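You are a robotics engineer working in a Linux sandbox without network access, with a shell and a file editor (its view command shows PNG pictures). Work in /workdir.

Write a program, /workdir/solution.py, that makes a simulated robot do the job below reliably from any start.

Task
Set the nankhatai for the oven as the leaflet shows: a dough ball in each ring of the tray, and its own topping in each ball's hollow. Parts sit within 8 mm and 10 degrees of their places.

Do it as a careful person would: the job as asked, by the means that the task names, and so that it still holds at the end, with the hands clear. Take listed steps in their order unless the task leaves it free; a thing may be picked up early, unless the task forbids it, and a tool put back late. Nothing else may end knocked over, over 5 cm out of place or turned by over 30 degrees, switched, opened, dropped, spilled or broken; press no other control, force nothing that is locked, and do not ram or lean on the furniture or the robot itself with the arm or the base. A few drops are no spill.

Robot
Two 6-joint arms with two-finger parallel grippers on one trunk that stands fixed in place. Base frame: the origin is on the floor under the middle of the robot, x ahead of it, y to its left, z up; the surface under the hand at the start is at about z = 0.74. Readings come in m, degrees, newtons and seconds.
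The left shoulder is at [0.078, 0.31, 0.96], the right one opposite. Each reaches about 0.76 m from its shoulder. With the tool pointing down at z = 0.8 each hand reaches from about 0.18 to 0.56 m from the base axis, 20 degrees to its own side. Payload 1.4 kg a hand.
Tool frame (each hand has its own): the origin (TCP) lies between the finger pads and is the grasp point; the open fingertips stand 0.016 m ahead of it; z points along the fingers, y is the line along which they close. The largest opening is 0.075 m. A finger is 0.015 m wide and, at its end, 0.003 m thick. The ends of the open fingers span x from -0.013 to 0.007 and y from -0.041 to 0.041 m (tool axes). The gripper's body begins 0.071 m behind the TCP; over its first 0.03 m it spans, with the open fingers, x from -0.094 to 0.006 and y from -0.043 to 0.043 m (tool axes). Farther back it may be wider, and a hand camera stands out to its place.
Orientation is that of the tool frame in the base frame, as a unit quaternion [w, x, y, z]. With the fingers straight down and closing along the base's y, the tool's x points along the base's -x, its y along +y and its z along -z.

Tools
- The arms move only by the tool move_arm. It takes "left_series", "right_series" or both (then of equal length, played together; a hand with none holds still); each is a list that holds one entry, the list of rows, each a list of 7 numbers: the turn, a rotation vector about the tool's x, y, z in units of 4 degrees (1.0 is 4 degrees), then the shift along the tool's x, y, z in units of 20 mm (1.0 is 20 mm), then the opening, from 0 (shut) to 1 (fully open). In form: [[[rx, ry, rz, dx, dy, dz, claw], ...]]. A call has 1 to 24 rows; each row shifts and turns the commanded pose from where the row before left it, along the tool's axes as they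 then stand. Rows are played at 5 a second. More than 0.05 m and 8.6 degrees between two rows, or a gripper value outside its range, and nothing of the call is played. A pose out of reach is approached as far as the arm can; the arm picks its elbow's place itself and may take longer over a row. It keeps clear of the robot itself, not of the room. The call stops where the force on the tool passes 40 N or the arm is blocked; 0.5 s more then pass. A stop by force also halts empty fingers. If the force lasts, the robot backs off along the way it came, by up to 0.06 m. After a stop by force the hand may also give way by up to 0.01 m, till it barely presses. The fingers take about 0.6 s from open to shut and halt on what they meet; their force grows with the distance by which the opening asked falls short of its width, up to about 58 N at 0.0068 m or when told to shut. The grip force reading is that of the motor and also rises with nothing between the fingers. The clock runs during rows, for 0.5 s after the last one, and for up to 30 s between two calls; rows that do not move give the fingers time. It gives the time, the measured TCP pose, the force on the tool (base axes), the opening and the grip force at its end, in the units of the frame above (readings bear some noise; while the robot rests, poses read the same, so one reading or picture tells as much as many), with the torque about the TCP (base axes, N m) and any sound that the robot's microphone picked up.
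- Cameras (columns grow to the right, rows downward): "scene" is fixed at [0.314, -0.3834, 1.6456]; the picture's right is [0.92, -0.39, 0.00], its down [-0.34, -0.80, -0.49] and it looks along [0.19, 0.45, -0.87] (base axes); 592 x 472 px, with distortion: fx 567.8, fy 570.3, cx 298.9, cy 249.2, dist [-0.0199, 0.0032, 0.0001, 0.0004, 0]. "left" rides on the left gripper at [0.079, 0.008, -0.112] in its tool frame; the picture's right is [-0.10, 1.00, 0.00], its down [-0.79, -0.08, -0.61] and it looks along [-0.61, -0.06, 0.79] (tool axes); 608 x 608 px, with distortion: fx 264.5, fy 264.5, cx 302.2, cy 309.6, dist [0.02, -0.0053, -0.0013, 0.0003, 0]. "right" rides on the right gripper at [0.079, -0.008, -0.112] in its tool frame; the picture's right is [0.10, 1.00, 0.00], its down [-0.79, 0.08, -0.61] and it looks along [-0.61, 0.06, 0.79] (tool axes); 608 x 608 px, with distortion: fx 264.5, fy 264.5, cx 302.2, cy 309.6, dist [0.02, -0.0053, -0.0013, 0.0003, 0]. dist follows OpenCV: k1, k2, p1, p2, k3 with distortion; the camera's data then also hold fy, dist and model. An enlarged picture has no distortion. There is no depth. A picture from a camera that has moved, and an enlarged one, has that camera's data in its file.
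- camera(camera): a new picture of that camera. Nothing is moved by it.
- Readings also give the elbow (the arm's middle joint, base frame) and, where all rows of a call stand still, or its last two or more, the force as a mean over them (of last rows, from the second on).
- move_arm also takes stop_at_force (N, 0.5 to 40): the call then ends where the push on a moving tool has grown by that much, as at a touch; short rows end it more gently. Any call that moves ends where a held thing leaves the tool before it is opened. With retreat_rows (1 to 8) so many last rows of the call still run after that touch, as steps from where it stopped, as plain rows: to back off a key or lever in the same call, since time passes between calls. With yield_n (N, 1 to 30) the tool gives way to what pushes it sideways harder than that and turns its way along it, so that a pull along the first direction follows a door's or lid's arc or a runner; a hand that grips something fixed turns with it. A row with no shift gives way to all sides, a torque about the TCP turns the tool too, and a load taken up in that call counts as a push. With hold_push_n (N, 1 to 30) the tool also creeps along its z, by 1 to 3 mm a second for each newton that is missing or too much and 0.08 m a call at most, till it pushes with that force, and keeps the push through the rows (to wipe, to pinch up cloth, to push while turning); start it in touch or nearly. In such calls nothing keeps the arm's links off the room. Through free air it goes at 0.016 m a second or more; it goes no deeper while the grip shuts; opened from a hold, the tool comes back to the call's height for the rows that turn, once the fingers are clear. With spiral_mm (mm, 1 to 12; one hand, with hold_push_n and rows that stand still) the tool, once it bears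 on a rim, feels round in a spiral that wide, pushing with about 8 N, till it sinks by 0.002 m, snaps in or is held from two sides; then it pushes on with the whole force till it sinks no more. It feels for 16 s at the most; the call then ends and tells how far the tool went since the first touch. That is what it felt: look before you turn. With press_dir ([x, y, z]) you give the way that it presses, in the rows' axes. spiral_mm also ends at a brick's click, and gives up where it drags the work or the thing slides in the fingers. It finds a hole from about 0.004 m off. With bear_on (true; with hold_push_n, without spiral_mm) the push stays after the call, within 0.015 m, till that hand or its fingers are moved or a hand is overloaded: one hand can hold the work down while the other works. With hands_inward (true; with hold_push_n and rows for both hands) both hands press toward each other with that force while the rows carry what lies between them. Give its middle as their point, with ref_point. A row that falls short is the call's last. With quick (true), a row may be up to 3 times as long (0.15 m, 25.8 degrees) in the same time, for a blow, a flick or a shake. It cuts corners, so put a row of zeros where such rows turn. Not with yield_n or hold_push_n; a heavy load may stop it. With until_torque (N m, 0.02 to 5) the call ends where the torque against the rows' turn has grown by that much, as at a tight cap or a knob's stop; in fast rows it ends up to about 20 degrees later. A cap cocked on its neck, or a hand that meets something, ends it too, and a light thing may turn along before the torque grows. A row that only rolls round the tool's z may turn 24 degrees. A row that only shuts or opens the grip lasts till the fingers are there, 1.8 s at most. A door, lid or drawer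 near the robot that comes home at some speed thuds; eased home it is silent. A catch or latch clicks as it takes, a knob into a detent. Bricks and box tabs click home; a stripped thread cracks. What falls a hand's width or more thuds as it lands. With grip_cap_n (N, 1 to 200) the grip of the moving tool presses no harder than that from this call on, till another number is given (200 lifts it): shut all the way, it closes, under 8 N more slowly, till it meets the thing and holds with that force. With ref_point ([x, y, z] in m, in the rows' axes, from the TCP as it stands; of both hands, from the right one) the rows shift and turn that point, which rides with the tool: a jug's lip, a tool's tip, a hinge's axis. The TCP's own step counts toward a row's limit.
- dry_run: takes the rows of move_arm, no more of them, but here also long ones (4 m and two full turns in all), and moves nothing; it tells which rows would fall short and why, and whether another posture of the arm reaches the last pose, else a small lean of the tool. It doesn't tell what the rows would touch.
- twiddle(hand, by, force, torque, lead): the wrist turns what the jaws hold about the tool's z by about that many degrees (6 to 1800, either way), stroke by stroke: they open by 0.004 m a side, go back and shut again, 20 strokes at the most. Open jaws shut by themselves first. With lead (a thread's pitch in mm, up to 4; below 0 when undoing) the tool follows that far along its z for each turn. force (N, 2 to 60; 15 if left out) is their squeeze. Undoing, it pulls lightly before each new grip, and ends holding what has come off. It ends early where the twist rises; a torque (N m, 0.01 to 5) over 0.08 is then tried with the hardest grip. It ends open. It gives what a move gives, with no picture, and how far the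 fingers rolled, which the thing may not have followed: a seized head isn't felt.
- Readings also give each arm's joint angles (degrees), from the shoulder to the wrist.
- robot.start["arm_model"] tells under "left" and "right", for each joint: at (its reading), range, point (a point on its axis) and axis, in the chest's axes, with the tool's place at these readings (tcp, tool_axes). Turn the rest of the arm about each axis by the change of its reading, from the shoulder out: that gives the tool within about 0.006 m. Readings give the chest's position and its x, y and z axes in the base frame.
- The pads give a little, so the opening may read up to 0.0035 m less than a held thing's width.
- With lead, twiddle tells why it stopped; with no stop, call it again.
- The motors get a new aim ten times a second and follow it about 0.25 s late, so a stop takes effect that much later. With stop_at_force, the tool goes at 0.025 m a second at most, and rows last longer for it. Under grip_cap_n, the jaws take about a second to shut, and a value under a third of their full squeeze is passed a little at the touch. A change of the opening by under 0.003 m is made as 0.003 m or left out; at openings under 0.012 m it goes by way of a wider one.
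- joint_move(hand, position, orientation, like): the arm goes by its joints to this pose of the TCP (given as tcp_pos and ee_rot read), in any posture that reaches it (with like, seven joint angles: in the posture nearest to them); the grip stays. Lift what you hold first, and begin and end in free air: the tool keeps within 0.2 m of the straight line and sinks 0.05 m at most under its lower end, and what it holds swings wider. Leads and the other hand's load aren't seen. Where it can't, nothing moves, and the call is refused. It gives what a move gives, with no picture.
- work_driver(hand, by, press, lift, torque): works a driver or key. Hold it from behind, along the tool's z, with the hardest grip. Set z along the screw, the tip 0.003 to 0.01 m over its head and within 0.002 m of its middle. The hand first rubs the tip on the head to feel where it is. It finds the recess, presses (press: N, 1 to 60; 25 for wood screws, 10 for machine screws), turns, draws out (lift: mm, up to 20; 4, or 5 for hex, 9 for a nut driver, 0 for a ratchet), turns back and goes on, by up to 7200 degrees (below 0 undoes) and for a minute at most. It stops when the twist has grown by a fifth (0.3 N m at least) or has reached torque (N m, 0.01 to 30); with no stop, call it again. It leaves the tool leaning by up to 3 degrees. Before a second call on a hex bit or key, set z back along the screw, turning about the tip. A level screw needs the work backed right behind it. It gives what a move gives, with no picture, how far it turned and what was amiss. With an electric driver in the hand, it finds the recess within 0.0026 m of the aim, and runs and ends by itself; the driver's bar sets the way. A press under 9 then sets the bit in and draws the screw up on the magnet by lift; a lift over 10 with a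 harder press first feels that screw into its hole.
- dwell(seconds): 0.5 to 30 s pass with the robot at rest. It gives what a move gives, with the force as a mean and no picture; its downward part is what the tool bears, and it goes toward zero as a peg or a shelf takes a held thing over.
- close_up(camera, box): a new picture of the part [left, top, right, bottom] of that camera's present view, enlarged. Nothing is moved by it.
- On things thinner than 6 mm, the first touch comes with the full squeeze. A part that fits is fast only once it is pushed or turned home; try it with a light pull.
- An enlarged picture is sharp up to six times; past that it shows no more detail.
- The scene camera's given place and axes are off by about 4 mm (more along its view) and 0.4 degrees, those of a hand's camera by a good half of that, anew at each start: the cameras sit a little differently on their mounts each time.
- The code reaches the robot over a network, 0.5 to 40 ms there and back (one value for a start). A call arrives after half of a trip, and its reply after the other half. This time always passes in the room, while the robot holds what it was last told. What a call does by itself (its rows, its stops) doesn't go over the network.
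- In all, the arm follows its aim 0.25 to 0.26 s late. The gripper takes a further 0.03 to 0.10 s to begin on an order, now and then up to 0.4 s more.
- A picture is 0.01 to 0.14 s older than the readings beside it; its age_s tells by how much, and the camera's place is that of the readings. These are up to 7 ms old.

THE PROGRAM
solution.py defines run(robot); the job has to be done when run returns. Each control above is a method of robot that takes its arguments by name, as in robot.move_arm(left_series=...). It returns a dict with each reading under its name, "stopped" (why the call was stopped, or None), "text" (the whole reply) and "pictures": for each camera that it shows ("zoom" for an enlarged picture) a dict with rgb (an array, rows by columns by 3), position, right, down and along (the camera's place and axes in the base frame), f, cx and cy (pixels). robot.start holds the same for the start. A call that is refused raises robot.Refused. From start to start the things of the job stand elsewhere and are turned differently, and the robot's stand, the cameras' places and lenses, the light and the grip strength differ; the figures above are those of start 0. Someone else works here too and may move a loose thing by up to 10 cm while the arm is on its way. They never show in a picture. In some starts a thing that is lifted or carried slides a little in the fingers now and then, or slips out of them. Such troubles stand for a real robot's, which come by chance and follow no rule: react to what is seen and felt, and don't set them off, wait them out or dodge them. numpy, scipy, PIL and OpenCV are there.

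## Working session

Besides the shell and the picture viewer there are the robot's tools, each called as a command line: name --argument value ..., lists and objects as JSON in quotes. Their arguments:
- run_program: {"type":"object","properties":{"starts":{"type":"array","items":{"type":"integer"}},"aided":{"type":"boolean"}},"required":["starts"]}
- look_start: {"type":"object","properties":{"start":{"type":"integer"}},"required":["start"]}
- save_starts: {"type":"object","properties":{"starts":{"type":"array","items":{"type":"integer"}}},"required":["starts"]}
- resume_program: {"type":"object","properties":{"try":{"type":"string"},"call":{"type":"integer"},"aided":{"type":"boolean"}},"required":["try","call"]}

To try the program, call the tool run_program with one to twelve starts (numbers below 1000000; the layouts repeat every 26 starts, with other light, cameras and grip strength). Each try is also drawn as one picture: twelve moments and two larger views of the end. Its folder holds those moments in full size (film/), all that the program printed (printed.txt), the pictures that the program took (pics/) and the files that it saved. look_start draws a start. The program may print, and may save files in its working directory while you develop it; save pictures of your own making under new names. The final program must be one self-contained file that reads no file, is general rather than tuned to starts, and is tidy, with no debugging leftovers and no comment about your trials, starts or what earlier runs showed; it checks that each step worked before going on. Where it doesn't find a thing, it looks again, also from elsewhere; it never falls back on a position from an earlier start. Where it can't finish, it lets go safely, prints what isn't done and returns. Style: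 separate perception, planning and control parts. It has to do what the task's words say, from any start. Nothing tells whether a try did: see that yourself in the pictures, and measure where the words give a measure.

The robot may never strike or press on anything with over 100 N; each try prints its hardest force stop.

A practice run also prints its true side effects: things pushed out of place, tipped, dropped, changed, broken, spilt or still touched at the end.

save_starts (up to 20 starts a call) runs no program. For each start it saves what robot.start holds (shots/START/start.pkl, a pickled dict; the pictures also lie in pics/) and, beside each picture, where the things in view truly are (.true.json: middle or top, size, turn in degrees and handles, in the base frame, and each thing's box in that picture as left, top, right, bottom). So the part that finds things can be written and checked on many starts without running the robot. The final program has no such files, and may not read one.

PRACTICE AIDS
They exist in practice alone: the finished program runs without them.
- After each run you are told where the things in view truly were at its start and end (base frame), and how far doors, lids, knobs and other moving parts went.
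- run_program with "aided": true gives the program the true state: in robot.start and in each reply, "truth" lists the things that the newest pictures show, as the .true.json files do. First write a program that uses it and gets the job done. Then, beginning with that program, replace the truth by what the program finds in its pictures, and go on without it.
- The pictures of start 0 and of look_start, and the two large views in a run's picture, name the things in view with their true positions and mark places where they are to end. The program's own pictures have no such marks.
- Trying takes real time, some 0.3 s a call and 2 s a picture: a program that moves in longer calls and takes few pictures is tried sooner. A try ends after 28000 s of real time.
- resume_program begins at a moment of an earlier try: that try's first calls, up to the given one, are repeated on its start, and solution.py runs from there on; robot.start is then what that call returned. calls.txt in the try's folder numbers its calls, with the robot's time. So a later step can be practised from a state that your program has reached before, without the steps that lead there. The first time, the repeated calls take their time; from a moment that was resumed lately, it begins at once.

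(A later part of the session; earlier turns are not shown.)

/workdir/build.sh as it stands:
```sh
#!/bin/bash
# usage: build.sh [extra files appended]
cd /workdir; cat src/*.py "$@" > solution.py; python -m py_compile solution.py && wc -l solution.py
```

```bash
cd /workdir; cat src/f_plan2.py
```

```text
# ---- Taking a part and setting it down ----------------------------------------------
# Choices are compared by their risk: a sum of penalties for everything that leaves little room for error.

TIP_CLEARANCE, DROP = 1.2 * MM, 0.8 * MM        # how far fingers and a part that is let go stay over what is below
GRAZE = 0.7 * MM            # the fingers' clearance when they take a nut, which is low, off hard ground
PRESS = 2.5 * MM            # how far the fingers aim into a nut's back to draw it along
RELEASE_GAP = 3.5 * MM      # by how much each finger opens to let go
PITCHES = (-46 * DEG, 51 * DEG)
# Between which points of the tool's frame a part's middle may lie: as a rule, and where room is short.
PAD_MIDDLE, PAD_WHOLE = MM * np.array([[[-4, 0, 9], [3, 0, 12]], [[-8, 0, 8], [6.5, 0, 14]]])
MOST_TWIST = 60 * DEG
STEP_RISK = 0.25            # of every further move
MOST_RISK = 2.0             # of a grasp


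@dataclass
class Grasps:
    """Ways to pinch one part; indexing gives some of them, or one."""

    holds: np.ndarray       # the tool's pose in the part's frame
    widths: np.ndarray
    openings: np.ndarray    # with which the fingers come down
    risks: np.ndarray

    def __getitem__(self, index):
        return Grasps(self.holds[index], self.widths[index], self.openings[index], self.risks[index])

    def __len__(self):
        return len(self.risks)


@dataclass
class Move:
    """One arm takes a part with a grasp and lets it go over a setting, the pose in which it meets its support."""

    side: str
    grasp: Grasps
    setting: np.ndarray
    release: np.ndarray     # the tool's pose
    risk: float
    ring: int = None        # if the setting is the part's final place


@dataclass
class Stroke:
    """One arm sets its shut fingers down behind a part, or on its back, and draws them along a level way."""

    side: str
    start: np.ndarray       # the tool's pose
    way: np.ndarray
    risk: float


def pad_depth(points):
    """How far points of the tool's frame lie inside the outline of the fingers."""
    hull = cv2.convexHull((FINGER_OUTLINE / MM).astype(np.float32))[:, 0] * MM
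    inward = unit(np.roll(hull, -1, 0) - hull)[:, ::-1] * [-1, 1]
    return (points[..., [0, 2]] @ inward.T - (hull * inward).sum(1)).min(-1)


def closing_room(tools, widths, gaps, terrain):
    """How far the fingers may sink and still close freely; a ledge that they could catch on counts as higher."""
    sweep = [apply(tools, finger_points(widths + share * gaps)) for share in (2, 1, 0)]
    floors = np.array([terrain.height(points, MM) for points in sweep])
    floors += np.clip(floors - floors[0], 0, TIP_CLEARANCE)
    return (np.array(sweep)[..., 2] - floors).min((0, 2))


def reach_risk(model, poses):
    """Infinite out of reach; high where the stretched arm lands less surely, or the camera gets a flat view."""
    margin, elbow = model.reach_margin(poses), model.backward(poses)[..., 2]
    risk = (0.4 * np.exp((LEAST_ELBOW - elbow) / (12 * DEG)) + 0.1 * np.exp(-abs(margin) / (3 * DEG))
            + np.where(poses[..., 2, 0] < 0, 0.2, 0.1) * poses[..., 2, 0] ** 2)
    return np.where(margin > 0, risk, np.inf)


def room_risk(poses, fingers, terrain):
    """Infinite where the hand would touch something, and high where it comes close."""
    body, crowding = terrain.clearance(poses, HAND_BODY, 12 * MM), -terrain.clearance(poses, fingers, 4 * MM)
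    risk = 0.2 * np.exp(-np.maximum(body, 0) / (4 * MM)) + 0.15 * np.clip(crowding / (5 * MM), 0, 1)
    return np.where((body > 2 * MM) & in_workspace(poses), risk, np.inf)


def propose_grasps(shape, pose, others, rng, count=8000, grip_axes=None, pad=PAD_MIDDLE):
    """Ways to pinch a part that lies at a pose on the terrain `others`, whichever arm may reach them."""
    axes, slacks, axis_risks = map(np.array, zip(*(grip_axes or shape.grip_axes)))
    choice, off = rng.integers(len(axes), size=count), rng.normal(0, 0.5, (count, 3)) * rng.random((count, 1)) ** 2
    lines = (pose[:3, :3] @ spin(off * slacks[choice, None]) @ axes[choice, :, None])[..., 0]
    lines = lines * rng.choice([-1, 1], (count, 1))
    choice, off, lines = (each[abs(lines[:, 2]) < 0.75] for each in (choice, off, lines))
    count = len(choice)
    rotations = hand_rotation(bearing(lines) - np.pi / 2, rng.uniform(*PITCHES, count), np.arcsin(lines[:, 2]))

    reach = np.stack([-axes, axes], 1) @ shape.corners.T
    touch = np.exp((reach - reach.max(-1, keepdims=True)) / (0.2 * MM))
    contacts = touch @ shape.corners / touch.sum(-1, keepdims=True)
    skews = length(np.cross(unit(contacts[:, 1] - contacts[:, 0]), axes))[choice]
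    contacts, widths = apply(pose, contacts)[choice], reach.max(-1).sum(1)[choice]
    gaps = rng.choice([3, 4.5, 6, 6, 9], count) * MM
    pads = rng.uniform(*pad, (count, 3))
    tools = frame(rotations, contacts.mean(1) - (rotations @ pads[..., None])[..., 0])

    whole, fingers = Terrain(others.heights), finger_points(widths + 2 * gaps)
    whole.add(apply(pose, shape.skin))
    room = np.minimum(whole.clearance(tools, fingers, 1.5 * MM), closing_room(tools, widths, gaps, others))
    clearance = TIP_CLEARANCE if shape.is_round or pose[2, 3] > LINER_Z + 0.8 * BALL.height else GRAZE
    tools = shifted(tools, np.maximum(clearance - room, 0)[:, None] * UP)
    shallow = np.exp(-np.maximum(pad_depth(apply(inverse(tools), contacts)).min(1), -5 * MM) / (1.5 * MM))
    pointed = 0 if shape.is_round else axes[choice, 0] ** 2     # a nut's ends slip off the pads' edges most easily
    risks = (axis_risks[choice] + 2 * skews ** 2 + 0.3 * length(off) ** 2 + 0.5 * lines[:, 2] ** 2
             + 0.4 * np.exp(-gaps / (3 * MM)) + (0.5 + pointed) * shallow + room_risk(tools, fingers, others))
    return Grasps(inverse(pose) @ tools, widths, widths + 2 * gaps, risks)[risks < MOST_RISK]


def fresh_grasps(part, terrain, rng, *options):
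    """Ways to pinch a part; those like one that has lately failed on it count as riskier."""
    grasps = propose_grasps(part.shape, part.pose, terrain, rng, *options)
    leans = (part.pose @ grasps.holds)[:, 2, 0]
    for width, lean in part.pinches:
        grasps.risks += 0.3 * np.exp(-((grasps.widths - width) / (2 * MM)) ** 2 - ((leans - lean) / 0.4) ** 2)
    return grasps


def within_reach(model, grasps, pose, most=900):
    """Those grasps that an arm reaches when the part lies at this pose."""
    risks = grasps.risks + reach_risk(model, pose @ grasps.holds)
    return replace(grasps, risks=risks)[np.nonzero(risks < MOST_RISK)[0][:most]]


def rate_releases(model, shape, terrain, grasps, settings, extra, most=4000):
    """For pairs of grasp and setting: the tool's poses for letting go, and the risks of taking and letting go."""
    tools = settings @ grasps.holds
    risks = grasps.risks + extra + reach_risk(model, tools) + 0.3 * tools[:, 2, 1] ** 2
    risks[tools[:, 2, 2] > -np.cos(55 * DEG)] = np.inf
    order = np.argsort(risks)
    risks[order[most:]] = np.inf
    best = order[:most][np.isfinite(risks[order[:most]])]
    fingers = finger_points(grasps.widths[best], grasps.widths[best] + 2 * RELEASE_GAP)
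    lift = np.maximum(TIP_CLEARANCE - terrain.clearance(tools[best], fingers, MM),
                      DROP - terrain.clearance(settings[best], shape.dots))
    tools[best] = shifted(tools[best], lift[:, None] * UP)
    risks[best] += np.where(lift < 7.5 * MM, 0.2 * (lift / (4 * MM)) ** 2, np.inf)
    risks[best] += room_risk(tools[best], fingers, terrain)
    return tools, risks


def best_move(model, shape, terrain, grasps, settings, extra):
    """The least risky of some pairs of grasp and setting, or None."""
    tools, risks = rate_releases(model, shape, terrain, grasps, settings, extra)
    if not np.isfinite(risks).any():
        return None
    best = risks.argmin()
    return Move(model.side, grasps[best], settings[best], tools[best], risks[best])


def least_risky(moves):
    return min((move for move in moves if move), key=lambda move: move.risk, default=None)


def variants(setting, spins, leans, rng):
    """A setting under several turns about the vertical and with slight leans, and what those leans add to the risk."""
    lean = rng.normal(0, 4 * DEG, (leans, len(spins), 3)) * [1, 1, 0] * (np.arange(leans) > 0)[:, None, None]
    rotations = (spin(lean) @ turn(2, spins) @ setting[:3, :3]).reshape(-1, 3, 3)
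    return frame(rotations, setting[:3, 3]), 0.1 * (length(lean).ravel() / (5 * DEG)) ** 2


def place_variants(shape, place, rng):
    return variants(place, *((np.arange(24) * np.pi / 12, 2) if shape.is_round else (np.zeros(1), 12)), rng)


def pairs(grasps, settings, extra):
    """Every grasp with every setting."""
    first, second = combinations(np.arange(len(grasps)), np.arange(len(settings)))
    return grasps[first], settings[second], extra[second]


def best_move_of_any(models, part, terrain, grasps, settings, extra):
    """The least risky move of a part by any arm, with any of some grasps, to any of some settings. Or None."""
    choices = [(model, pairs(within_reach(model, grasps, part.pose), settings, extra)) for model in models]
    return least_risky(best_move(model, part.shape, terrain, *choice) for model, choice in choices)


def plan_placing(model, shape, grasps, places, terrain, rng):
    """The best move straight to one of the final places, or None."""
    if shape is PISTACHIO:      # let go from between its ends, it falls far enough to roll over in the hollow
        grasps = replace(grasps, risks=grasps.risks + 1.5 * grasps.holds[:, 0, 1] ** 2)
    moves = []
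    for ring, place in places.items():
        move = best_move(model, shape, terrain, *pairs(grasps, *place_variants(shape, place, rng)))
        if move:
            move.ring = ring
            moves.append(move)
    return least_risky(moves)


def onward_risks(models, shape, settings, places, terrain, rng):
    """For upright settings on open ground: the least risk with which some arm takes the part on to a final place."""
    risks = np.full(len(settings), 3.0)
    flat = Terrain(TABLE_Z)
    upright = frame(position=[0.4, 0.0, TABLE_Z + shape.height / 2])
    grasps = propose_grasps(shape, upright, flat, rng, 2000)
    for model in models:
        best = np.full(len(grasps), np.inf)
        for place in places.values():
            finals = (place[None], np.zeros(1)) if shape.is_round else place_variants(shape, place, rng)
            rated = rate_releases(model, shape, terrain, *pairs(grasps, *finals))[1]
            best = np.minimum(best, rated.reshape(len(grasps), -1).min(1))
        chosen = np.argsort(best + 0.2 * rng.random(len(best)))[:120]
        risks = np.minimum(risks, (best[chosen] + reach_risk(model, settings[:, None] @ grasps.holds[chosen])).min(1))
    return risks


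def plan_relay(model, shape, grasps, settings, onward, terrain, rng):
    """The best move to one of some upright settings, each with the risk of going on from there; or None."""
    chosen = grasps[np.argsort(grasps.risks + 0.3 * rng.random(len(grasps)))[:250]]
    return best_move(model, shape, terrain, *pairs(chosen, settings, onward + STEP_RISK))


@cache
def resting_tilts(shape):
    """Directions in a part's frame, and the tilt at which it is likely to rest when let go with each pointing up."""
    count = 2500
    ups = turn(2, 2.39996 * np.arange(count)) @ turn(1, np.arccos(np.linspace(1, -1, count))) @ UP
    nearest = cKDTree(ups).query(ups, 19)[1]
    heights = -(ups @ (shape.corners - shape.centre_of_mass).T).min(1)
    lower = nearest[np.arange(count), heights[nearest[:, :7]].argmin(1)]
    for _ in range(6):
        lower = lower[lower]
    return ups, np.arccos(ups[lower, 2])[nearest].mean(1)


def plan_righting(model, shape, grasps, spots, terrain, rng, count=30000):
    """The move to a free spot after which a part lies as nearly upright as one grasp allows, or None."""
    if not len(grasps) or not len(spots):
        return None
    held, spots = grasps[rng.integers(len(grasps), size=count)], spots[rng.integers(len(spots), size=count)]
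    yaws = rng.uniform(-np.pi, np.pi, count)
    hands = hand_rotation(yaws, rng.uniform(*PITCHES, count), rng.normal(0, 10 * DEG, count))
    rotations = hands @ inverse(held.holds)[:, :3, :3]
    settings = frame(rotations, spots - (rotations[:, 2] @ shape.corners.T).min(1)[:, None] * UP)
    ups, tilts = resting_tilts(shape)
    left = 0.8 * tilts[cKDTree(ups).query(rotations[:, 2])[1]] + 0.2 * tilt(settings)
    # A part that is not upright yet should lie where the hand can take it again at either end of its swing.
    swings = hand_rotation(yaws[:, None], np.array(PITCHES) * 0.9)
    stuck = (model.reach_margin(frame(swings, spots[:, None] - swings @ FINGERTIP)) < 0).any(1) & (left > 25 * DEG)
    return best_move(model, shape, terrain, held, settings, left / (30 * DEG) + 0.4 * stuck + 2 * STEP_RISK + 1)


def plan_move(models, world, part, places, rng):
    """The next move for a part: to one of its places, or else to a spot from which it gets there better. Or None."""
    shape, terrain, spots = part.shape, world.terrain(part), world.free_spots(part)
    proposed = fresh_grasps(part, terrain, rng)
    options = [(model, within_reach(model, proposed, part.pose)) for model in models]
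    options = [(model, grasps) for model, grasps in options if len(grasps)]
    move = least_risky(plan_placing(model, shape, grasps, places, terrain, rng) for model, grasps in options)
    if not len(spots) or (move and move.risk < 2.5 * STEP_RISK):
        return move
    near = spots[np.argsort(length(spots - part.centre) + 0.3 * rng.random(len(spots)))[:14]]
    settings = frame(turn(2, np.arange(24)[:, None] * np.pi / 12), near + shape.height / 2 * UP).reshape(-1, 4, 4)
    onward = onward_risks(models, shape, settings, places, terrain, rng) if places else np.zeros(len(settings))
    relays = [plan_relay(model, shape, grasps, settings, onward, terrain, rng) for model, grasps in options]
    move = least_risky([move] + relays)
    if move and tilt(part.pose) < 15 * DEG:
        return move
    return least_risky([move] + [plan_righting(model, shape, grasps, spots, terrain, rng) for model, grasps in options])


def plan_freeing(models, world, part, rng):
    """A short move that takes a hemmed-in part to open ground as it lies, pinched along any level line. Or None."""
    shape, terrain, spots = part.shape, world.terrain(part), world.free_spots(part)
    if not len(spots) or world.is_open(part.centre[None], part)[0]:
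        return None
    lines = heading(np.linspace(0, np.pi, 36, endpoint=False)) @ part.pose[:3, :3]
    axes = [(line, 0.0, max(risk * (axis @ line) ** 8 for axis, _, risk in shape.grip_axes)) for line in lines]
    proposed = fresh_grasps(part, terrain, rng, 20000, axes, PAD_WHOLE)
    near = spots[np.argsort(length(spots - part.centre))[:6]] - (shape.corners @ part.pose[2, :3]).min() * UP
    settings = frame(turn(2, DEG * np.array([[-25], [0], [25]])) @ part.pose[:3, :3], near).reshape(-1, 4, 4)
    extra = 2 * length(settings[:, :3, 3] - part.centre)
    return best_move_of_any(models, part, terrain, proposed, settings, extra)


def way_risks(models, part, terrain, ways, rng):
    """Infinite where a part cannot slide along a way; else the higher, the fewer good grasps it has at the end."""
    floor = terrain.height(part.centre)
    grasps = propose_grasps(part.shape, part.pose, Terrain(floor), rng, 1000)
    tools = shifted(part.pose @ grasps.holds, ways[:, None])
    free = terrain.clearance(tools, finger_points(grasps.openings), 3 * MM) > 0
    chances = free * np.exp(-grasps.risks - np.min([reach_risk(model, tools) for model in models], 0))
    lanes = terrain.height(part.centre + ways[:, None] * np.linspace(0.4, 1, 12)[:, None], 5 * MM)
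    return np.where(lanes.max(1) < floor + 2 * MM, 8 * length(ways) - 0.4 * np.log(chances.sum(1) + 0.1), np.inf)


def propose_strokes(part, terrain, ways, rng):
    """For each way: where the shut fingers begin to shove a part along it, how far they go, and the risk of missing."""
    count, fingers, alone = len(ways), finger_points(0.0), Terrain(TABLE_Z)
    alone.add(part.surface())
    rotations = hand_rotation(rng.uniform(-np.pi, np.pi, count), rng.uniform(*PITCHES, count))
    lowest = rotations @ (fingers[(rotations[:, 2] @ fingers.T).argmin(1)] * [1, 0, 1])[..., None]
    behind, aside = rng.uniform(MM, part.shape.radius + 8 * MM, (count, 1)), rng.normal(0, 2 * MM, (count, 1))
    starts = frame(rotations, part.centre - behind * unit(ways) + aside * np.cross(UP, unit(ways)) - lowest[..., 0])
    ways = ways + (0.6 * behind + 2 * MM) * unit(ways)
    stages = [shifted(starts, share * ways) for share in np.linspace(0, 1, 7)]
    room = np.min([terrain.clearance(stage, fingers, 1.5 * MM) for stage in stages], 0)
    press = -MM if part.shape is CHERRY else PRESS      # a cherry is too soft to bear on
    sink = np.minimum(room - TIP_CLEARANCE, alone.clearance(starts, fingers) + press)
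    starts, bite = shifted(starts, -sink[:, None] * UP), alone.heights.max() - part.centre[2] + sink
    risks = (50 * length(ways) * np.exp(-bite / (2.5 * MM)) + 0.1 * (aside[:, 0] / (2 * MM)) ** 2
             + room_risk(starts, fingers, terrain) + room_risk(shifted(starts, ways), fingers, terrain))
    return starts, ways, np.where(bite > 1.5 * MM, risks, np.inf)


def plan_nudge(models, world, part, rng, count=15000):
    """The stroke that best shoves a hemmed-in topping to where it can be taken, or None."""
    terrain = world.terrain(part)
    ways = np.vstack([extent * MM * heading(np.arange(36) * np.pi / 18) for extent in (10, 18, 28, 42)])
    ends = way_risks(models, part, terrain, ways, rng)
    choice = np.resize(np.argsort(ends)[:60], count)
    starts, ways, risks = propose_strokes(part, terrain, ways[choice], rng)
    strokes = []
    for model in models:
        totals = ends[choice] + risks + np.maximum(reach_risk(model, starts), reach_risk(model, shifted(starts, ways)))
        best = totals.argmin()
        strokes.append(Stroke(model.side, starts[best], ways[best], totals[best]))
    return least_risky(stroke for stroke in strokes if np.isfinite(stroke.risk))


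def plan_twist(models, world, ball, angle, rng):
    """The move that centres a ball in its ring and turns it by as much of an angle as an arm can. Or None."""
    terrain, shares = world.terrain(ball, *world.riders(ball)), np.array([1, 0.75, 0.5, 0.3])
    proposed = propose_grasps(BALL, ball.pose, terrain, rng)
    middle = min(apply(world.tray, RINGS + BALL.height / 2 * UP), key=lambda point: length(point - ball.centre))
    settings = frame(turn(2, np.clip(angle, -MOST_TWIST, MOST_TWIST) * shares) @ ball.pose[:3, :3], middle)
    return best_move_of_any(models, ball, terrain, proposed, settings, 1 - shares)


def wanted_twist(tray, ball, nut):
    """The turn of its ball that sets a nut right, or else lays it across the row, where the hand takes it best."""
    off = bearing(tray[:3, 0]) - bearing(nut.pose[:3, 0])
    seated = tilt(nut.pose) < 6 * DEG and length((nut.centre - ball.centre)[:2]) < 5 * MM
    if seated and ROWS[ball.kind] == ROWS[nut.kind]:
        return wrap(off)
    across = wrap(off + np.pi / 2, np.pi)
    return across if abs(across) > 20 * DEG else 0.0


def adapt_move(model, world, part, move, rng):
    """A move adapted to the latest grasp and table; to a free spot if its aim no longer works. Or None."""
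    shape, terrain, held = part.shape, world.terrain(), move.grasp[None]
    if move.ring is None:
        aim, spins = move.setting, DEG * np.arange(-6, 7, 3)
    else:
        aim, spins = world.open_places(part.kind).get(move.ring), np.zeros(1)
        if aim is not None and shape.is_round:
            aim, spins = frame(turn(2, bearing(move.setting[:3, 0])), aim[:3, 3]), DEG * np.arange(-180, 180, 5)
    if aim is not None:
        settings, extra = variants(aim, spins, 30, rng)
        adapted = best_move(model, shape, terrain, *pairs(held, settings, extra + 0.2 * np.tile(abs(spins), 30)))
        if adapted:
            return replace(adapted, ring=move.ring)
    return plan_righting(model, shape, held, world.free_spots(), terrain, rng)


def hover_over(pose, terrain, points):
    """The pose raised so far that the hand can travel from or to it."""
    return shifted(pose, max(TRAVEL_CLEARANCE - terrain.clearance(pose, points, 15 * MM), 8 * MM) * UP)
```

```bash
cd /workdir; ./build.sh; awk 'length>120' solution.py | wc -l; grep -n "open(\|pickle\|truth" solution.py; python -m pyflakes solution.py 2>&1 | head
```

```text
2371 solution.py
0
1178:    def is_open(self, points, *without):
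1190:        return spots[self.is_open(spots, *without)]
1600:    if not len(spots) or world.is_open(part.centre[None], part)[0]:
python3.13: No module named pyflakes
```

run_program --starts '[198,199,200,201,202,203,204,205,206,207,208,209]' --aided false

```text
start 198: the program ran to its end; ended at 1562 s after 816 calls; force stops 0; side effects: none; picture: runs/041_start198/film.png
truly, at the start (base frame, m): lined oven tray middle [0.507, 0.25, 0.746], turned -96.0 degrees; cardamom dough ball middle [0.532, 0.542, 0.756], turned -90.0 degrees; whole almond middle [0.484, -0.069, 0.752], turned 84.0 degrees; cardamom dough ball middle [0.626, 0.47, 0.756], turned 88.0 degrees; whole almond middle [0.482, -0.134, 0.752], turned -135.0 degrees; cardamom dough ball middle [0.447, 0.627, 0.756], turned -101.0 degrees; whole almond middle [0.617, -0.04, 0.752], turned 25.0 degrees; rose dough ball middle [0.419, 0.462, 0.756], turned 123.0 degrees; candied cherry middle [0.45, -0.083, 0.755], turned -14.0 degrees; rose dough ball middle [0.533, 0.616, 0.756], turned -90.0 degrees; candied cherry middle [0.441, -0.045, 0.755], turned 124.0 degrees; rose dough ball middle [0.652, 0.545, 0.755], turned 167.0 degrees; candied cherry middle [0.555, -0.175, 0.747], turned -69.0 degrees; cocoa dough ball middle [0.607, 0.615, 0.756], turned -90.0 degrees; pistachio kernel middle [0.512, 0.036, 0.753], turned -14.0 degrees; cocoa dough ball middle [0.458, 0.542, 0.756], turned -90.0 degrees
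truly, at the end (base frame, m): lined oven tray middle [0.507, 0.25, 0.746], turned -96.0 degrees; cardamom dough ball middle [0.565, 0.157, 0.752], turned -151.0 degrees; whole almond middle [0.567, 0.157, 0.762], turned -96.0 degrees; cardamom dough ball middle [0.58, 0.326, 0.752], turned 81.0 degrees; whole almond middle [0.575, 0.242, 0.762], turned -96.0 degrees; cardamom dough ball middle [0.574, 0.242, 0.752], turned -153.0 degrees; whole almond middle [0.582, 0.325, 0.762], turned -95.0 degrees; rose dough ball middle [0.507, 0.248, 0.752], turned 131.0 degrees; candied cherry middle [0.513, 0.33, 0.764], turned 54.0 degrees; rose dough ball middle [0.516, 0.334, 0.752], turned -114.0 degrees; candied cherry middle [0.51, 0.247, 0.764], turned 178.0 degrees; rose dough ball middle [0.498, 0.165, 0.752], turned 22.0 degrees; candied cherry middle [0.496, 0.163, 0.764], turned 83.0 degrees; cocoa dough ball middle [0.447, 0.343, 0.752], turned -160.0 degrees; pistachio kernel middle [0.439, 0.258, 0.762], turned -96.0 degrees; cocoa dough ball middle [0.439, 0.256, 0.752], turned 52.0 degrees
all parts are in place

start 199: the program ran to its end; ended at 1712 s after 895 calls; force stops 0; side effects: none; picture: runs/041_start199/film.png
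truly, at the start (base frame, m): lined oven tray middle [0.54, 0.125, 0.746], turned -90.0 degrees; cardamom dough ball middle [0.535, 0.42, 0.756], turned -90.0 degrees; whole almond middle [0.514, -0.175, 0.752], turned 87.0 degrees; cardamom dough ball middle [0.64, 0.344, 0.756], turned -78.0 degrees; whole almond middle [0.495, -0.233, 0.752], turned 162.0 degrees; cardamom dough ball middle [0.461, 0.494, 0.756], turned -90.0 degrees; whole almond middle [0.541, -0.066, 0.752], turned -33.0 degrees; rose dough ball middle [0.461, 0.346, 0.756], turned -90.0 degrees; candied cherry middle [0.487, -0.031, 0.747], turned 170.0 degrees; rose dough ball middle [0.535, 0.494, 0.756], turned -90.0 degrees; candied cherry middle [0.451, -0.209, 0.755], turned 170.0 degrees; rose dough ball middle [0.609, 0.42, 0.756], turned -90.0 degrees; candied cherry middle [0.553, -0.159, 0.755], turned 7.0 degrees; cocoa dough ball middle [0.631, 0.482, 0.756], turned 99.0 degrees; pistachio kernel middle [0.602, -0.062, 0.753], turned 75.0 degrees; cocoa dough ball middle [0.449, 0.411, 0.756], turned -73.0 degrees
truly, at the end (base frame, m): lined oven tray middle [0.54, 0.125, 0.746], turned -90.0 degrees; cardamom dough ball middle [0.607, 0.125, 0.752], turned 178.0 degrees; whole almond middle [0.608, 0.126, 0.762], turned -90.0 degrees; cardamom dough ball middle [0.607, 0.04, 0.752], turned -135.0 degrees; whole almond middle [0.605, 0.21, 0.762], turned -95.0 degrees; cardamom dough ball middle [0.607, 0.209, 0.752], turned -51.0 degrees; whole almond middle [0.604, 0.041, 0.762], turned -91.0 degrees; rose dough ball middle [0.54, 0.21, 0.752], turned 105.0 degrees; candied cherry middle [0.54, 0.21, 0.764], turned 30.0 degrees; rose dough ball middle [0.541, 0.125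, 0.752], turned 1.0 degrees; candied cherry middle [0.54, 0.126, 0.764], turned 112.0 degrees; rose dough ball middle [0.541, 0.039, 0.752], turned -104.0 degrees; candied cherry middle [0.54, 0.041, 0.764], turned 22.0 degrees; cocoa dough ball middle [0.471, 0.041, 0.752], turned 89.0 degrees; pistachio kernel middle [0.472, 0.127, 0.762], turned -89.0 degrees; cocoa dough ball middle [0.473, 0.21, 0.752], turned 14.0 degrees
all parts are in place

start 200: the program ran to its end; ended at 1426 s after 741 calls; force stops 0; side effects: none; picture: runs/041_start200/film.png
truly, at the start (base frame, m): lined oven tray middle [0.548, 0.07, 0.746], turned -87.0 degrees; cardamom dough ball middle [0.55, 0.343, 0.756], turned 74.0 degrees; whole almond middle [0.433, -0.113, 0.752], turned -45.0 degrees; cardamom dough ball middle [0.609, 0.262, 0.756], turned -179.0 degrees; whole almond middle [0.509, -0.275, 0.752], turned -146.0 degrees; cardamom dough ball middle [0.43, 0.473, 0.756], turned 162.0 degrees; whole almond middle [0.543, -0.206, 0.752], turned -159.0 degrees; rose dough ball middle [0.439, 0.298, 0.756], turned 75.0 degrees; candied cherry middle [0.502, -0.186, 0.755], turned -130.0 degrees; rose dough ball middle [0.535, 0.444, 0.756], turned -90.0 degrees; candied cherry middle [0.433, -0.282, 0.755], turned -49.0 degrees; rose dough ball middle [0.609, 0.37, 0.756], turned -90.0 degrees; candied cherry middle [0.57, -0.294, 0.755], turned -4.0 degrees; cocoa dough ball middle [0.647, 0.473, 0.756], turned -150.0 degrees; pistachio kernel middle [0.585, -0.112, 0.753], turned -170.0 degrees; cocoa dough ball middle [0.422, 0.364, 0.756], turned -154.0 degrees
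truly, at the end (base frame, m): lined oven tray middle [0.548, 0.07, 0.746], turned -87.0 degrees; cardamom dough ball middle [0.615, 0.073, 0.752], turned -12.0 degrees; whole almond middle [0.611, 0.16, 0.762], turned -90.0 degrees; cardamom dough ball middle [0.62, -0.012, 0.752], turned 129.0 degrees; whole almond middle [0.619, -0.01, 0.762], turned -86.0 degrees; cardamom dough ball middle [0.609, 0.16, 0.752], turned 139.0 degrees; whole almond middle [0.614, 0.074, 0.762], turned -86.0 degrees; rose dough ball middle [0.542, 0.158, 0.752], turned 49.0 degrees; candied cherry middle [0.542, 0.156, 0.764], turned -97.0 degrees; rose dough ball middle [0.548, 0.071, 0.752], turned -130.0 degrees; candied cherry middle [0.55, 0.071, 0.764], turned -45.0 degrees; rose dough ball middle [0.552, -0.015, 0.752], turned -115.0 degrees; candied cherry middle [0.553, -0.014, 0.764], turned 30.0 degrees; cocoa dough ball middle [0.484, -0.018, 0.752], turned 168.0 degrees; pistachio kernel middle [0.482, -0.017, 0.762], turned -88.0 degrees; cocoa dough ball middle [0.475, 0.153, 0.752], turned 163.0 degrees
all parts are in place

start 201: the program ran to its end; ended at 1976 s after 1043 calls; force stops 0; side effects: none; picture: runs/041_start201/film.png
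truly, at the start (base frame, m): lined oven tray middle [0.54, 0.075, 0.746], turned -90.0 degrees; cardamom dough ball middle [0.487, 0.379, 0.756], turned 160.0 degrees; whole almond middle [0.44, -0.323, 0.744], turned 2.0 degrees; cardamom dough ball middle [0.594, 0.275, 0.756], turned -77.0 degrees; whole almond middle [0.625, -0.277, 0.749], turned -149.0 degrees; cardamom dough ball middle [0.467, 0.478, 0.756], turned 71.0 degrees; whole almond middle [0.463, -0.124, 0.752], turned 1.0 degrees; rose dough ball middle [0.423, 0.283, 0.756], turned -118.0 degrees; candied cherry middle [0.47, -0.217, 0.755], turned -21.0 degrees; rose dough ball middle [0.535, 0.444, 0.756], turned -90.0 degrees; candied cherry middle [0.511, -0.259, 0.755], turned -170.0 degrees; rose dough ball middle [0.582, 0.346, 0.756], turned 52.0 degrees; candied cherry middle [0.612, -0.187, 0.755], turned -2.0 degrees; cocoa dough ball middle [0.648, 0.432, 0.756], turned -104.0 degrees; pistachio kernel middle [0.503, -0.096, 0.745], turned 177.0 degrees; cocoa dough ball middle [0.416, 0.369, 0.755], turned -175.0 degrees
truly, at the end (base frame, m): lined oven tray middle [0.54, 0.075, 0.746], turned -90.0 degrees; cardamom dough ball middle [0.605, 0.077, 0.752], turned 58.0 degrees; whole almond middle [0.606, -0.007, 0.762], turned -88.0 degrees; cardamom dough ball middle [0.605, -0.005, 0.752], turned -103.0 degrees; whole almond middle [0.605, 0.076, 0.762], turned -97.0 degrees; cardamom dough ball middle [0.607, 0.161, 0.752], turned 57.0 degrees; whole almond middle [0.608, 0.162, 0.762], turned -84.0 degrees; rose dough ball middle [0.541, 0.159, 0.752], turned -116.0 degrees; candied cherry middle [0.543, 0.077, 0.764], turned 54.0 degrees; rose dough ball middle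 [0.541, 0.075, 0.752], turned -145.0 degrees; candied cherry middle [0.541, 0.159, 0.764], turned 129.0 degrees; rose dough ball middle [0.54, -0.01, 0.752], turned -23.0 degrees; candied cherry middle [0.538, -0.01, 0.764], turned 44.0 degrees; cocoa dough ball middle [0.472, -0.011, 0.752], turned -165.0 degrees; pistachio kernel middle [0.471, 0.075, 0.762], turned -90.0 degrees; cocoa dough ball middle [0.473, 0.159, 0.752], turned -71.0 degrees
all parts are in place

start 202: the program ran to its end; ended at 313 s after 143 calls; force stops 0; side effects: none; picture: runs/041_start202/film.png
truly, at the start (base frame, m): lined oven tray middle [0.513, 0.173, 0.746], turned -89.0 degrees; cardamom dough ball middle [0.535, 0.47, 0.756], turned -90.0 degrees; whole almond middle [0.592, -0.099, 0.752], turned 147.0 degrees; cardamom dough ball middle [0.618, 0.387, 0.756], turned -72.0 degrees; whole almond middle [0.612, -0.134, 0.752], turned 160.0 degrees; cardamom dough ball middle [0.433, 0.557, 0.756], turned -28.0 degrees; whole almond middle [0.49, -0.099, 0.752], turned 7.0 degrees; rose dough ball middle [0.433, 0.408, 0.756], turned 80.0 degrees; candied cherry middle [0.447, -0.115, 0.755], turned 35.0 degrees; rose dough ball middle [0.527, 0.573, 0.756], turned 139.0 degrees; candied cherry middle [0.394, -0.185, 0.748], turned 150.0 degrees; rose dough ball middle [0.609, 0.47, 0.756], turned -90.0 degrees; candied cherry middle [0.527, -0.091, 0.755], turned -114.0 degrees; cocoa dough ball middle [0.609, 0.544, 0.756], turned -90.0 degrees; pistachio kernel middle [0.472, -0.171, 0.753], turned 121.0 degrees; cocoa dough ball middle [0.461, 0.47, 0.756], turned -90.0 degrees
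truly, at the end (base frame, m): lined oven tray middle [0.513, 0.173, 0.746], turned -89.0 degrees; cardamom dough ball middle [0.535, 0.47, 0.756], turned -90.0 degrees; whole almond middle [0.592, -0.099, 0.752], turned 147.0 degrees; cardamom dough ball middle [0.618, 0.387, 0.756], turned -72.0 degrees; whole almond middle [0.612, -0.134, 0.752], turned 160.0 degrees; cardamom dough ball middle [0.433, 0.557, 0.756], turned -28.0 degrees; whole almond middle [0.49, -0.099, 0.752], turned 7.0 degrees; rose dough ball middle [0.433, 0.408, 0.756], turned 80.0 degrees; candied cherry middle [0.447, -0.115, 0.755], turned 35.0 degrees; rose dough ball middle [0.527, 0.573, 0.756], turned 139.0 degrees; candied cherry middle [0.394, -0.185, 0.748], turned 150.0 degrees; rose dough ball middle [0.609, 0.47, 0.756], turned -90.0 degrees; candied cherry middle [0.527, -0.091, 0.755], turned -114.0 degrees; cocoa dough ball middle [0.609, 0.544, 0.756], turned -90.0 degrees; pistachio kernel middle [0.472, -0.171, 0.753], turned 121.0 degrees; cocoa dough ball middle [0.461, 0.47, 0.756], turned -90.0 degrees
stopped early: the arms could not be calibrated on the tray
not in place: 3 cardamom, 3 rose, 3 cocoa, 3 almond, 3 cherry, 3 pistachio

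start 203: the program ran to its end; ended at 1553 s after 819 calls; force stops 0; side effects: none; picture: runs/041_start203/film.png
truly, at the start (base frame, m): lined oven tray middle [0.538, 0.056, 0.746], turned -176.0 degrees; cardamom dough ball middle [0.517, 0.373, 0.756], turned 164.0 degrees; whole almond middle [0.489, -0.287, 0.752], turned 134.0 degrees; cardamom dough ball middle [0.609, 0.296, 0.756], turned -90.0 degrees; whole almond middle [0.582, -0.097, 0.744], turned -29.0 degrees; cardamom dough ball middle [0.447, 0.439, 0.756], turned -176.0 degrees; whole almond middle [0.598, -0.262, 0.752], turned -148.0 degrees; rose dough ball middle [0.422, 0.245, 0.753], turned 115.0 degrees; candied cherry middle [0.549, -0.223, 0.755], turned -168.0 degrees; rose dough ball middle [0.535, 0.444, 0.756], turned -90.0 degrees; candied cherry middle [0.505, -0.082, 0.747], turned 27.0 degrees; rose dough ball middle [0.645, 0.372, 0.756], turned 126.0 degrees; candied cherry middle [0.52, -0.174, 0.755], turned -132.0 degrees; cocoa dough ball middle [0.609, 0.444, 0.756], turned -90.0 degrees; pistachio kernel middle [0.537, -0.136, 0.753], turned -90.0 degrees; cocoa dough ball middle [0.415, 0.342, 0.755], turned 41.0 degrees
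truly, at the end (base frame, m): lined oven tray middle [0.538, 0.056, 0.746], turned -176.0 degrees; cardamom dough ball middle [0.544, -0.011, 0.752], turned 171.0 degrees; whole almond middle [0.457, -0.017, 0.762], turned -176.0 degrees; cardamom dough ball middle [0.63, -0.006, 0.752], turned -98.0 degrees; whole almond middle [0.628, -0.005, 0.762], turned -175.0 degrees; cardamom dough ball middle [0.458, -0.018, 0.752], turned 131.0 degrees; whole almond middle [0.541, -0.01, 0.762], turned -177.0 degrees; rose dough ball middle [0.452, 0.05, 0.752], turned 88.0 degrees; candied cherry middle [0.538, 0.056, 0.764], turned -149.0 degrees; rose dough ball middle [0.538, 0.056, 0.752], turned -133.0 degrees; candied cherry middle [0.622, 0.065, 0.764], turned -170.0 degrees; rose dough ball middle [0.623, 0.061, 0.752], turned 116.0 degrees; candied cherry middle [0.452, 0.051, 0.764], turned -83.0 degrees; cocoa dough ball middle [0.534, 0.123, 0.752], turned -129.0 degrees; pistachio kernel middle [0.535, 0.122, 0.762], turned -177.0 degrees; cocoa dough ball middle [0.45, 0.116, 0.752], turned 128.0 degrees
all parts are in place

start 204: the program ran to its end; ended at 1535 s after 818 calls; force stops 0; side effects: none; picture: runs/041_start204/film.png
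truly, at the start (base frame, m): lined oven tray middle [0.544, 0.225, 0.746], turned -89.0 degrees; cardamom dough ball middle [0.524, 0.516, 0.756], turned -21.0 degrees; whole almond middle [0.617, 0.038, 0.746], turned 94.0 degrees; cardamom dough ball middle [0.609, 0.446, 0.756], turned -90.0 degrees; whole almond middle [0.493, -0.176, 0.746], turned 1.0 degrees; cardamom dough ball middle [0.435, 0.587, 0.756], turned -107.0 degrees; whole almond middle [0.612, -0.137, 0.752], turned -169.0 degrees; rose dough ball middle [0.438, 0.439, 0.756], turned 137.0 degrees; candied cherry middle [0.492, 0.052, 0.748], turned 173.0 degrees; rose dough ball middle [0.535, 0.594, 0.756], turned -90.0 degrees; candied cherry middle [0.569, -0.152, 0.755], turned -9.0 degrees; rose dough ball middle [0.591, 0.53, 0.756], turned -60.0 degrees; candied cherry middle [0.451, -0.02, 0.755], turned 124.0 degrees; cocoa dough ball middle [0.615, 0.618, 0.756], turned -84.0 degrees; pistachio kernel middle [0.459, -0.095, 0.753], turned 157.0 degrees; cocoa dough ball middle [0.461, 0.52, 0.756], turned -90.0 degrees
truly, at the end (base frame, m): lined oven tray middle [0.544, 0.225, 0.746], turned -89.0 degrees; cardamom dough ball middle [0.613, 0.228, 0.752], turned -19.0 degrees; whole almond middle [0.611, 0.31, 0.762], turned -85.0 degrees; cardamom dough ball middle [0.614, 0.141, 0.752], turned -146.0 degrees; whole almond middle [0.617, 0.142, 0.762], turned -88.0 degrees; cardamom dough ball middle [0.611, 0.311, 0.752], turned -168.0 degrees; whole almond middle [0.614, 0.227, 0.762], turned -89.0 degrees; rose dough ball middle [0.542, 0.31, 0.752], turned -26.0 degrees; candied cherry middle [0.541, 0.308, 0.764], turned -96.0 degrees; rose dough ball middle [0.544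, 0.225, 0.752], turned -148.0 degrees; candied cherry middle [0.548, 0.14, 0.764], turned -38.0 degrees; rose dough ball middle [0.546, 0.139, 0.752], turned -120.0 degrees; candied cherry middle [0.545, 0.224, 0.764], turned -71.0 degrees; cocoa dough ball middle [0.478, 0.138, 0.752], turned -94.0 degrees; pistachio kernel middle [0.476, 0.224, 0.762], turned -89.0 degrees; cocoa dough ball middle [0.474, 0.309, 0.752], turned 32.0 degrees
all parts are in place

start 205: the program ran to its end; ended at 7223 s after 3485 calls; force stops 0; side effects: bt top6 broken; picture: runs/041_start205/film.png
truly, at the start (base frame, m): lined oven tray middle [0.553, 0.228, 0.746], turned -92.0 degrees; cardamom dough ball middle [0.519, 0.54, 0.756], turned -82.0 degrees; whole almond middle [0.62, -0.002, 0.744], turned 110.0 degrees; cardamom dough ball middle [0.615, 0.461, 0.756], turned -88.0 degrees; whole almond middle [0.491, -0.067, 0.752], turned -52.0 degrees; cardamom dough ball middle [0.414, 0.626, 0.754], turned 99.0 degrees; whole almond middle [0.422, 0.049, 0.744], turned 23.0 degrees; rose dough ball middle [0.448, 0.424, 0.756], turned -74.0 degrees; candied cherry middle [0.49, -0.142, 0.755], turned 104.0 degrees; rose dough ball middle [0.544, 0.619, 0.756], turned 92.0 degrees; candied cherry middle [0.539, -0.041, 0.755], turned 159.0 degrees; rose dough ball middle [0.6, 0.526, 0.756], turned 5.0 degrees; candied cherry middle [0.513, 0.055, 0.747], turned -93.0 degrees; cocoa dough ball middle [0.478, 0.608, 0.756], turned 73.0 degrees; pistachio kernel middle [0.421, -0.04, 0.749], turned 16.0 degrees; cocoa dough ball middle [0.42, 0.485, 0.755], turned -164.0 degrees
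truly, at the end (base frame, m): lined oven tray middle [0.553, 0.228, 0.746], turned -92.0 degrees; cardamom dough ball middle [0.621, 0.225, 0.752], turned -68.0 degrees; whole almond middle [0.621, 0.141, 0.762], turned -92.0 degrees; cardamom dough ball middle [0.619, 0.141, 0.752], turned -150.0 degrees; whole almond middle [0.625, 0.224, 0.762], turned -85.0 degrees; cardamom dough ball middle [0.625, 0.311, 0.752], turned -11.0 degrees; whole almond middle [0.627, 0.311, 0.762], turned -92.0 degrees; rose dough ball middle [0.554, 0.314, 0.752], turned -150.0 degrees; candied cherry middle [0.554, 0.229, 0.764], turned 132.0 degrees; rose dough ball middle [0.552, 0.228, 0.752], turned 44.0 degrees; candied cherry middle [0.551, 0.14, 0.764], turned 157.0 degrees; rose dough ball middle [0.55, 0.142, 0.752], turned -43.0 degrees; candied cherry middle [0.554, 0.314, 0.764], turned -6.0 degrees; cocoa dough ball middle [0.484, 0.314, 0.752], turned 107.0 degrees; pistachio kernel middle [0.486, 0.315, 0.763], turned 177.0 degrees; cocoa dough ball middle [0.486, 0.23, 0.752], turned 82.0 degrees
stopped early: the job takes too long
not in place: 1 pistachio

start 206: the program ran to its end; ended at 1869 s after 968 calls; force stops 0; side effects: none; picture: runs/041_start206/film.png
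truly, at the start (base frame, m): lined oven tray middle [0.514, 0.167, 0.746], turned -92.0 degrees; cardamom dough ball middle [0.536, 0.472, 0.756], turned -94.0 degrees; whole almond middle [0.628, -0.153, 0.746], turned 110.0 degrees; cardamom dough ball middle [0.652, 0.403, 0.755], turned -177.0 degrees; whole almond middle [0.565, -0.153, 0.752], turned 180.0 degrees; cardamom dough ball middle [0.42, 0.544, 0.754], turned 114.0 degrees; whole almond middle [0.529, -0.06, 0.752], turned 2.0 degrees; rose dough ball middle [0.456, 0.404, 0.756], turned -94.0 degrees; candied cherry middle [0.404, -0.175, 0.747], turned 12.0 degrees; rose dough ball middle [0.541, 0.546, 0.756], turned -94.0 degrees; candied cherry middle [0.436, -0.11, 0.755], turned 2.0 degrees; rose dough ball middle [0.61, 0.466, 0.756], turned -94.0 degrees; candied cherry middle [0.399, -0.035, 0.747], turned -18.0 degrees; cocoa dough ball middle [0.65, 0.539, 0.756], turned 110.0 degrees; pistachio kernel middle [0.561, -0.015, 0.753], turned -112.0 degrees; cocoa dough ball middle [0.462, 0.478, 0.756], turned -94.0 degrees
truly, at the end (base frame, m): lined oven tray middle [0.514, 0.167, 0.746], turned -92.0 degrees; cardamom dough ball middle [0.581, 0.165, 0.752], turned -2.0 degrees; whole almond middle [0.579, 0.08, 0.762], turned -92.0 degrees; cardamom dough ball middle [0.578, 0.08, 0.752], turned 116.0 degrees; whole almond middle [0.583, 0.252, 0.762], turned -93.0 degrees; cardamom dough ball middle [0.586, 0.251, 0.752], turned -112.0 degrees; whole almond middle [0.581, 0.164, 0.762], turned -93.0 degrees; rose dough ball middle [0.517, 0.252, 0.752], turned 8.0 degrees; candied cherry middle [0.509, 0.084, 0.764], turned 58.0 degrees; rose dough ball middle [0.514,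 0.168, 0.752], turned 1.0 degrees; candied cherry middle [0.513, 0.168, 0.764], turned 27.0 degrees; rose dough ball middle [0.509, 0.084, 0.752], turned -122.0 degrees; candied cherry middle [0.516, 0.252, 0.764], turned 36.0 degrees; cocoa dough ball middle [0.441, 0.084, 0.752], turned 20.0 degrees; pistachio kernel middle [0.449, 0.256, 0.762], turned -92.0 degrees; cocoa dough ball middle [0.448, 0.255, 0.752], turned -148.0 degrees
all parts are in place

start 207: the program ran to its end; ended at 1928 s after 980 calls; force stops 0; side effects: none; picture: runs/041_start207/film.png
truly, at the start (base frame, m): lined oven tray middle [0.541, 0.177, 0.746], turned -89.0 degrees; cardamom dough ball middle [0.525, 0.465, 0.756], turned 103.0 degrees; whole almond middle [0.485, -0.199, 0.75], turned 144.0 degrees; cardamom dough ball middle [0.596, 0.398, 0.756], turned -141.0 degrees; whole almond middle [0.517, -0.202, 0.746], turned 166.0 degrees; cardamom dough ball middle [0.461, 0.544, 0.756], turned -90.0 degrees; whole almond middle [0.418, -0.14, 0.744], turned 86.0 degrees; rose dough ball middle [0.455, 0.364, 0.756], turned 104.0 degrees; candied cherry middle [0.592, -0.041, 0.755], turned -115.0 degrees; rose dough ball middle [0.535, 0.544, 0.756], turned -90.0 degrees; candied cherry middle [0.524, -0.037, 0.755], turned 143.0 degrees; rose dough ball middle [0.609, 0.47, 0.756], turned -90.0 degrees; candied cherry middle [0.505, -0.138, 0.755], turned -148.0 degrees; cocoa dough ball middle [0.618, 0.555, 0.756], turned 127.0 degrees; pistachio kernel middle [0.422, -0.04, 0.745], turned -100.0 degrees; cocoa dough ball middle [0.461, 0.47, 0.756], turned -90.0 degrees
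truly, at the end (base frame, m): lined oven tray middle [0.541, 0.177, 0.746], turned -89.0 degrees; cardamom dough ball middle [0.609, 0.179, 0.752], turned 120.0 degrees; whole almond middle [0.609, 0.178, 0.762], turned -90.0 degrees; cardamom dough ball middle [0.61, 0.091, 0.752], turned 159.0 degrees; whole almond middle [0.609, 0.091, 0.762], turned -97.0 degrees; cardamom dough ball middle [0.609, 0.262, 0.752], turned -166.0 degrees; whole almond middle [0.61, 0.262, 0.762], turned -87.0 degrees; rose dough ball middle [0.541, 0.262, 0.752], turned 91.0 degrees; candied cherry middle [0.542, 0.092, 0.764], turned -114.0 degrees; rose dough ball middle [0.541, 0.176, 0.752], turned 1.0 degrees; candied cherry middle [0.54, 0.262, 0.764], turned -171.0 degrees; rose dough ball middle [0.542, 0.091, 0.752], turned -132.0 degrees; candied cherry middle [0.542, 0.176, 0.764], turned -154.0 degrees; cocoa dough ball middle [0.474, 0.09, 0.752], turned 64.0 degrees; pistachio kernel middle [0.473, 0.263, 0.762], turned -88.0 degrees; cocoa dough ball middle [0.472, 0.261, 0.752], turned 93.0 degrees
all parts are in place

start 208: the program ran to its end; ended at 1585 s after 806 calls; force stops 0; side effects: none; picture: runs/041_start208/film.png
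truly, at the start (base frame, m): lined oven tray middle [0.54, 0.125, 0.746], turned -90.0 degrees; cardamom dough ball middle [0.559, 0.423, 0.756], turned -103.0 degrees; whole almond middle [0.571, -0.084, 0.752], turned 41.0 degrees; cardamom dough ball middle [0.618, 0.346, 0.756], turned -93.0 degrees; whole almond middle [0.409, -0.155, 0.744], turned -99.0 degrees; cardamom dough ball middle [0.478, 0.502, 0.756], turned -93.0 degrees; whole almond middle [0.423, -0.051, 0.746], turned -156.0 degrees; rose dough ball middle [0.443, 0.372, 0.756], turned 101.0 degrees; candied cherry middle [0.478, -0.162, 0.755], turned -5.0 degrees; rose dough ball middle [0.552, 0.498, 0.756], turned -93.0 degrees; candied cherry middle [0.554, -0.189, 0.755], turned 127.0 degrees; rose dough ball middle [0.646, 0.417, 0.756], turned -30.0 degrees; candied cherry middle [0.474, -0.039, 0.747], turned -76.0 degrees; cocoa dough ball middle [0.636, 0.514, 0.756], turned 33.0 degrees; pistachio kernel middle [0.454, -0.239, 0.753], turned 23.0 degrees; cocoa dough ball middle [0.474, 0.428, 0.756], turned -93.0 degrees
truly, at the end (base frame, m): lined oven tray middle [0.54, 0.125, 0.746], turned -90.0 degrees; cardamom dough ball middle [0.609, 0.209, 0.752], turned -115.0 degrees; whole almond middle [0.608, 0.039, 0.762], turned -89.0 degrees; cardamom dough ball middle [0.607, 0.039, 0.752], turned -154.0 degrees; whole almond middle [0.609, 0.125, 0.762], turned -90.0 degrees; cardamom dough ball middle [0.608, 0.124, 0.752], turned 176.0 degrees; whole almond middle [0.61, 0.209, 0.762], turned -90.0 degrees; rose dough ball middle [0.54, 0.209, 0.752], turned -62.0 degrees; candied cherry middle [0.54, 0.039, 0.764], turned 100.0 degrees; rose dough ball middle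 [0.542, 0.125, 0.752], turned 97.0 degrees; candied cherry middle [0.543, 0.126, 0.764], turned 97.0 degrees; rose dough ball middle [0.54, 0.039, 0.752], turned -48.0 degrees; candied cherry middle [0.542, 0.211, 0.764], turned -61.0 degrees; cocoa dough ball middle [0.472, 0.039, 0.752], turned -10.0 degrees; pistachio kernel middle [0.472, 0.21, 0.762], turned -94.0 degrees; cocoa dough ball middle [0.471, 0.209, 0.752], turned 29.0 degrees
all parts are in place

start 209: the program ran to its end; ended at 1855 s after 980 calls; force stops 0; side effects: none; picture: runs/041_start209/film.png
truly, at the start (base frame, m): lined oven tray middle [0.532, 0.087, 0.746], turned -90.0 degrees; cardamom dough ball middle [0.538, 0.388, 0.756], turned -93.0 degrees; whole almond middle [0.627, -0.129, 0.746], turned -72.0 degrees; cardamom dough ball middle [0.609, 0.311, 0.756], turned -93.0 degrees; whole almond middle [0.462, -0.116, 0.752], turned 84.0 degrees; cardamom dough ball middle [0.468, 0.465, 0.756], turned -93.0 degrees; whole almond middle [0.423, -0.157, 0.744], turned 96.0 degrees; rose dough ball middle [0.462, 0.283, 0.756], turned -165.0 degrees; candied cherry middle [0.437, -0.192, 0.755], turned -11.0 degrees; rose dough ball middle [0.542, 0.462, 0.756], turned -93.0 degrees; candied cherry middle [0.435, -0.239, 0.755], turned 5.0 degrees; rose dough ball middle [0.626, 0.394, 0.756], turned -87.0 degrees; candied cherry middle [0.511, -0.276, 0.755], turned 30.0 degrees; cocoa dough ball middle [0.615, 0.459, 0.756], turned -93.0 degrees; pistachio kernel middle [0.465, -0.295, 0.753], turned -55.0 degrees; cocoa dough ball middle [0.439, 0.404, 0.756], turned 19.0 degrees
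truly, at the end (base frame, m): lined oven tray middle [0.532, 0.087, 0.746], turned -90.0 degrees; cardamom dough ball middle [0.595, 0.087, 0.752], turned 172.0 degrees; whole almond middle [0.596, 0.085, 0.762], turned -92.0 degrees; cardamom dough ball middle [0.597, 0.001, 0.752], turned -81.0 degrees; whole almond middle [0.599, 0.172, 0.762], turned -91.0 degrees; cardamom dough ball middle [0.597, 0.173, 0.752], turned -162.0 degrees; whole almond middle [0.596, 0.002, 0.762], turned -90.0 degrees; rose dough ball middle [0.531, 0.173, 0.752], turned 167.0 degrees; candied cherry middle [0.531, 0.002, 0.764], turned 34.0 degrees; rose dough ball middle [0.531, 0.09, 0.752], turned -138.0 degrees; candied cherry middle [0.531, 0.172, 0.764], turned -11.0 degrees; rose dough ball middle [0.528, 0.002, 0.752], turned -115.0 degrees; candied cherry middle [0.532, 0.09, 0.764], turned 74.0 degrees; cocoa dough ball middle [0.463, 0.004, 0.752], turned -128.0 degrees; pistachio kernel middle [0.465, 0.173, 0.762], turned -91.0 degrees; cocoa dough ball middle [0.465, 0.172, 0.752], turned -175.0 degrees
all parts are in place
```

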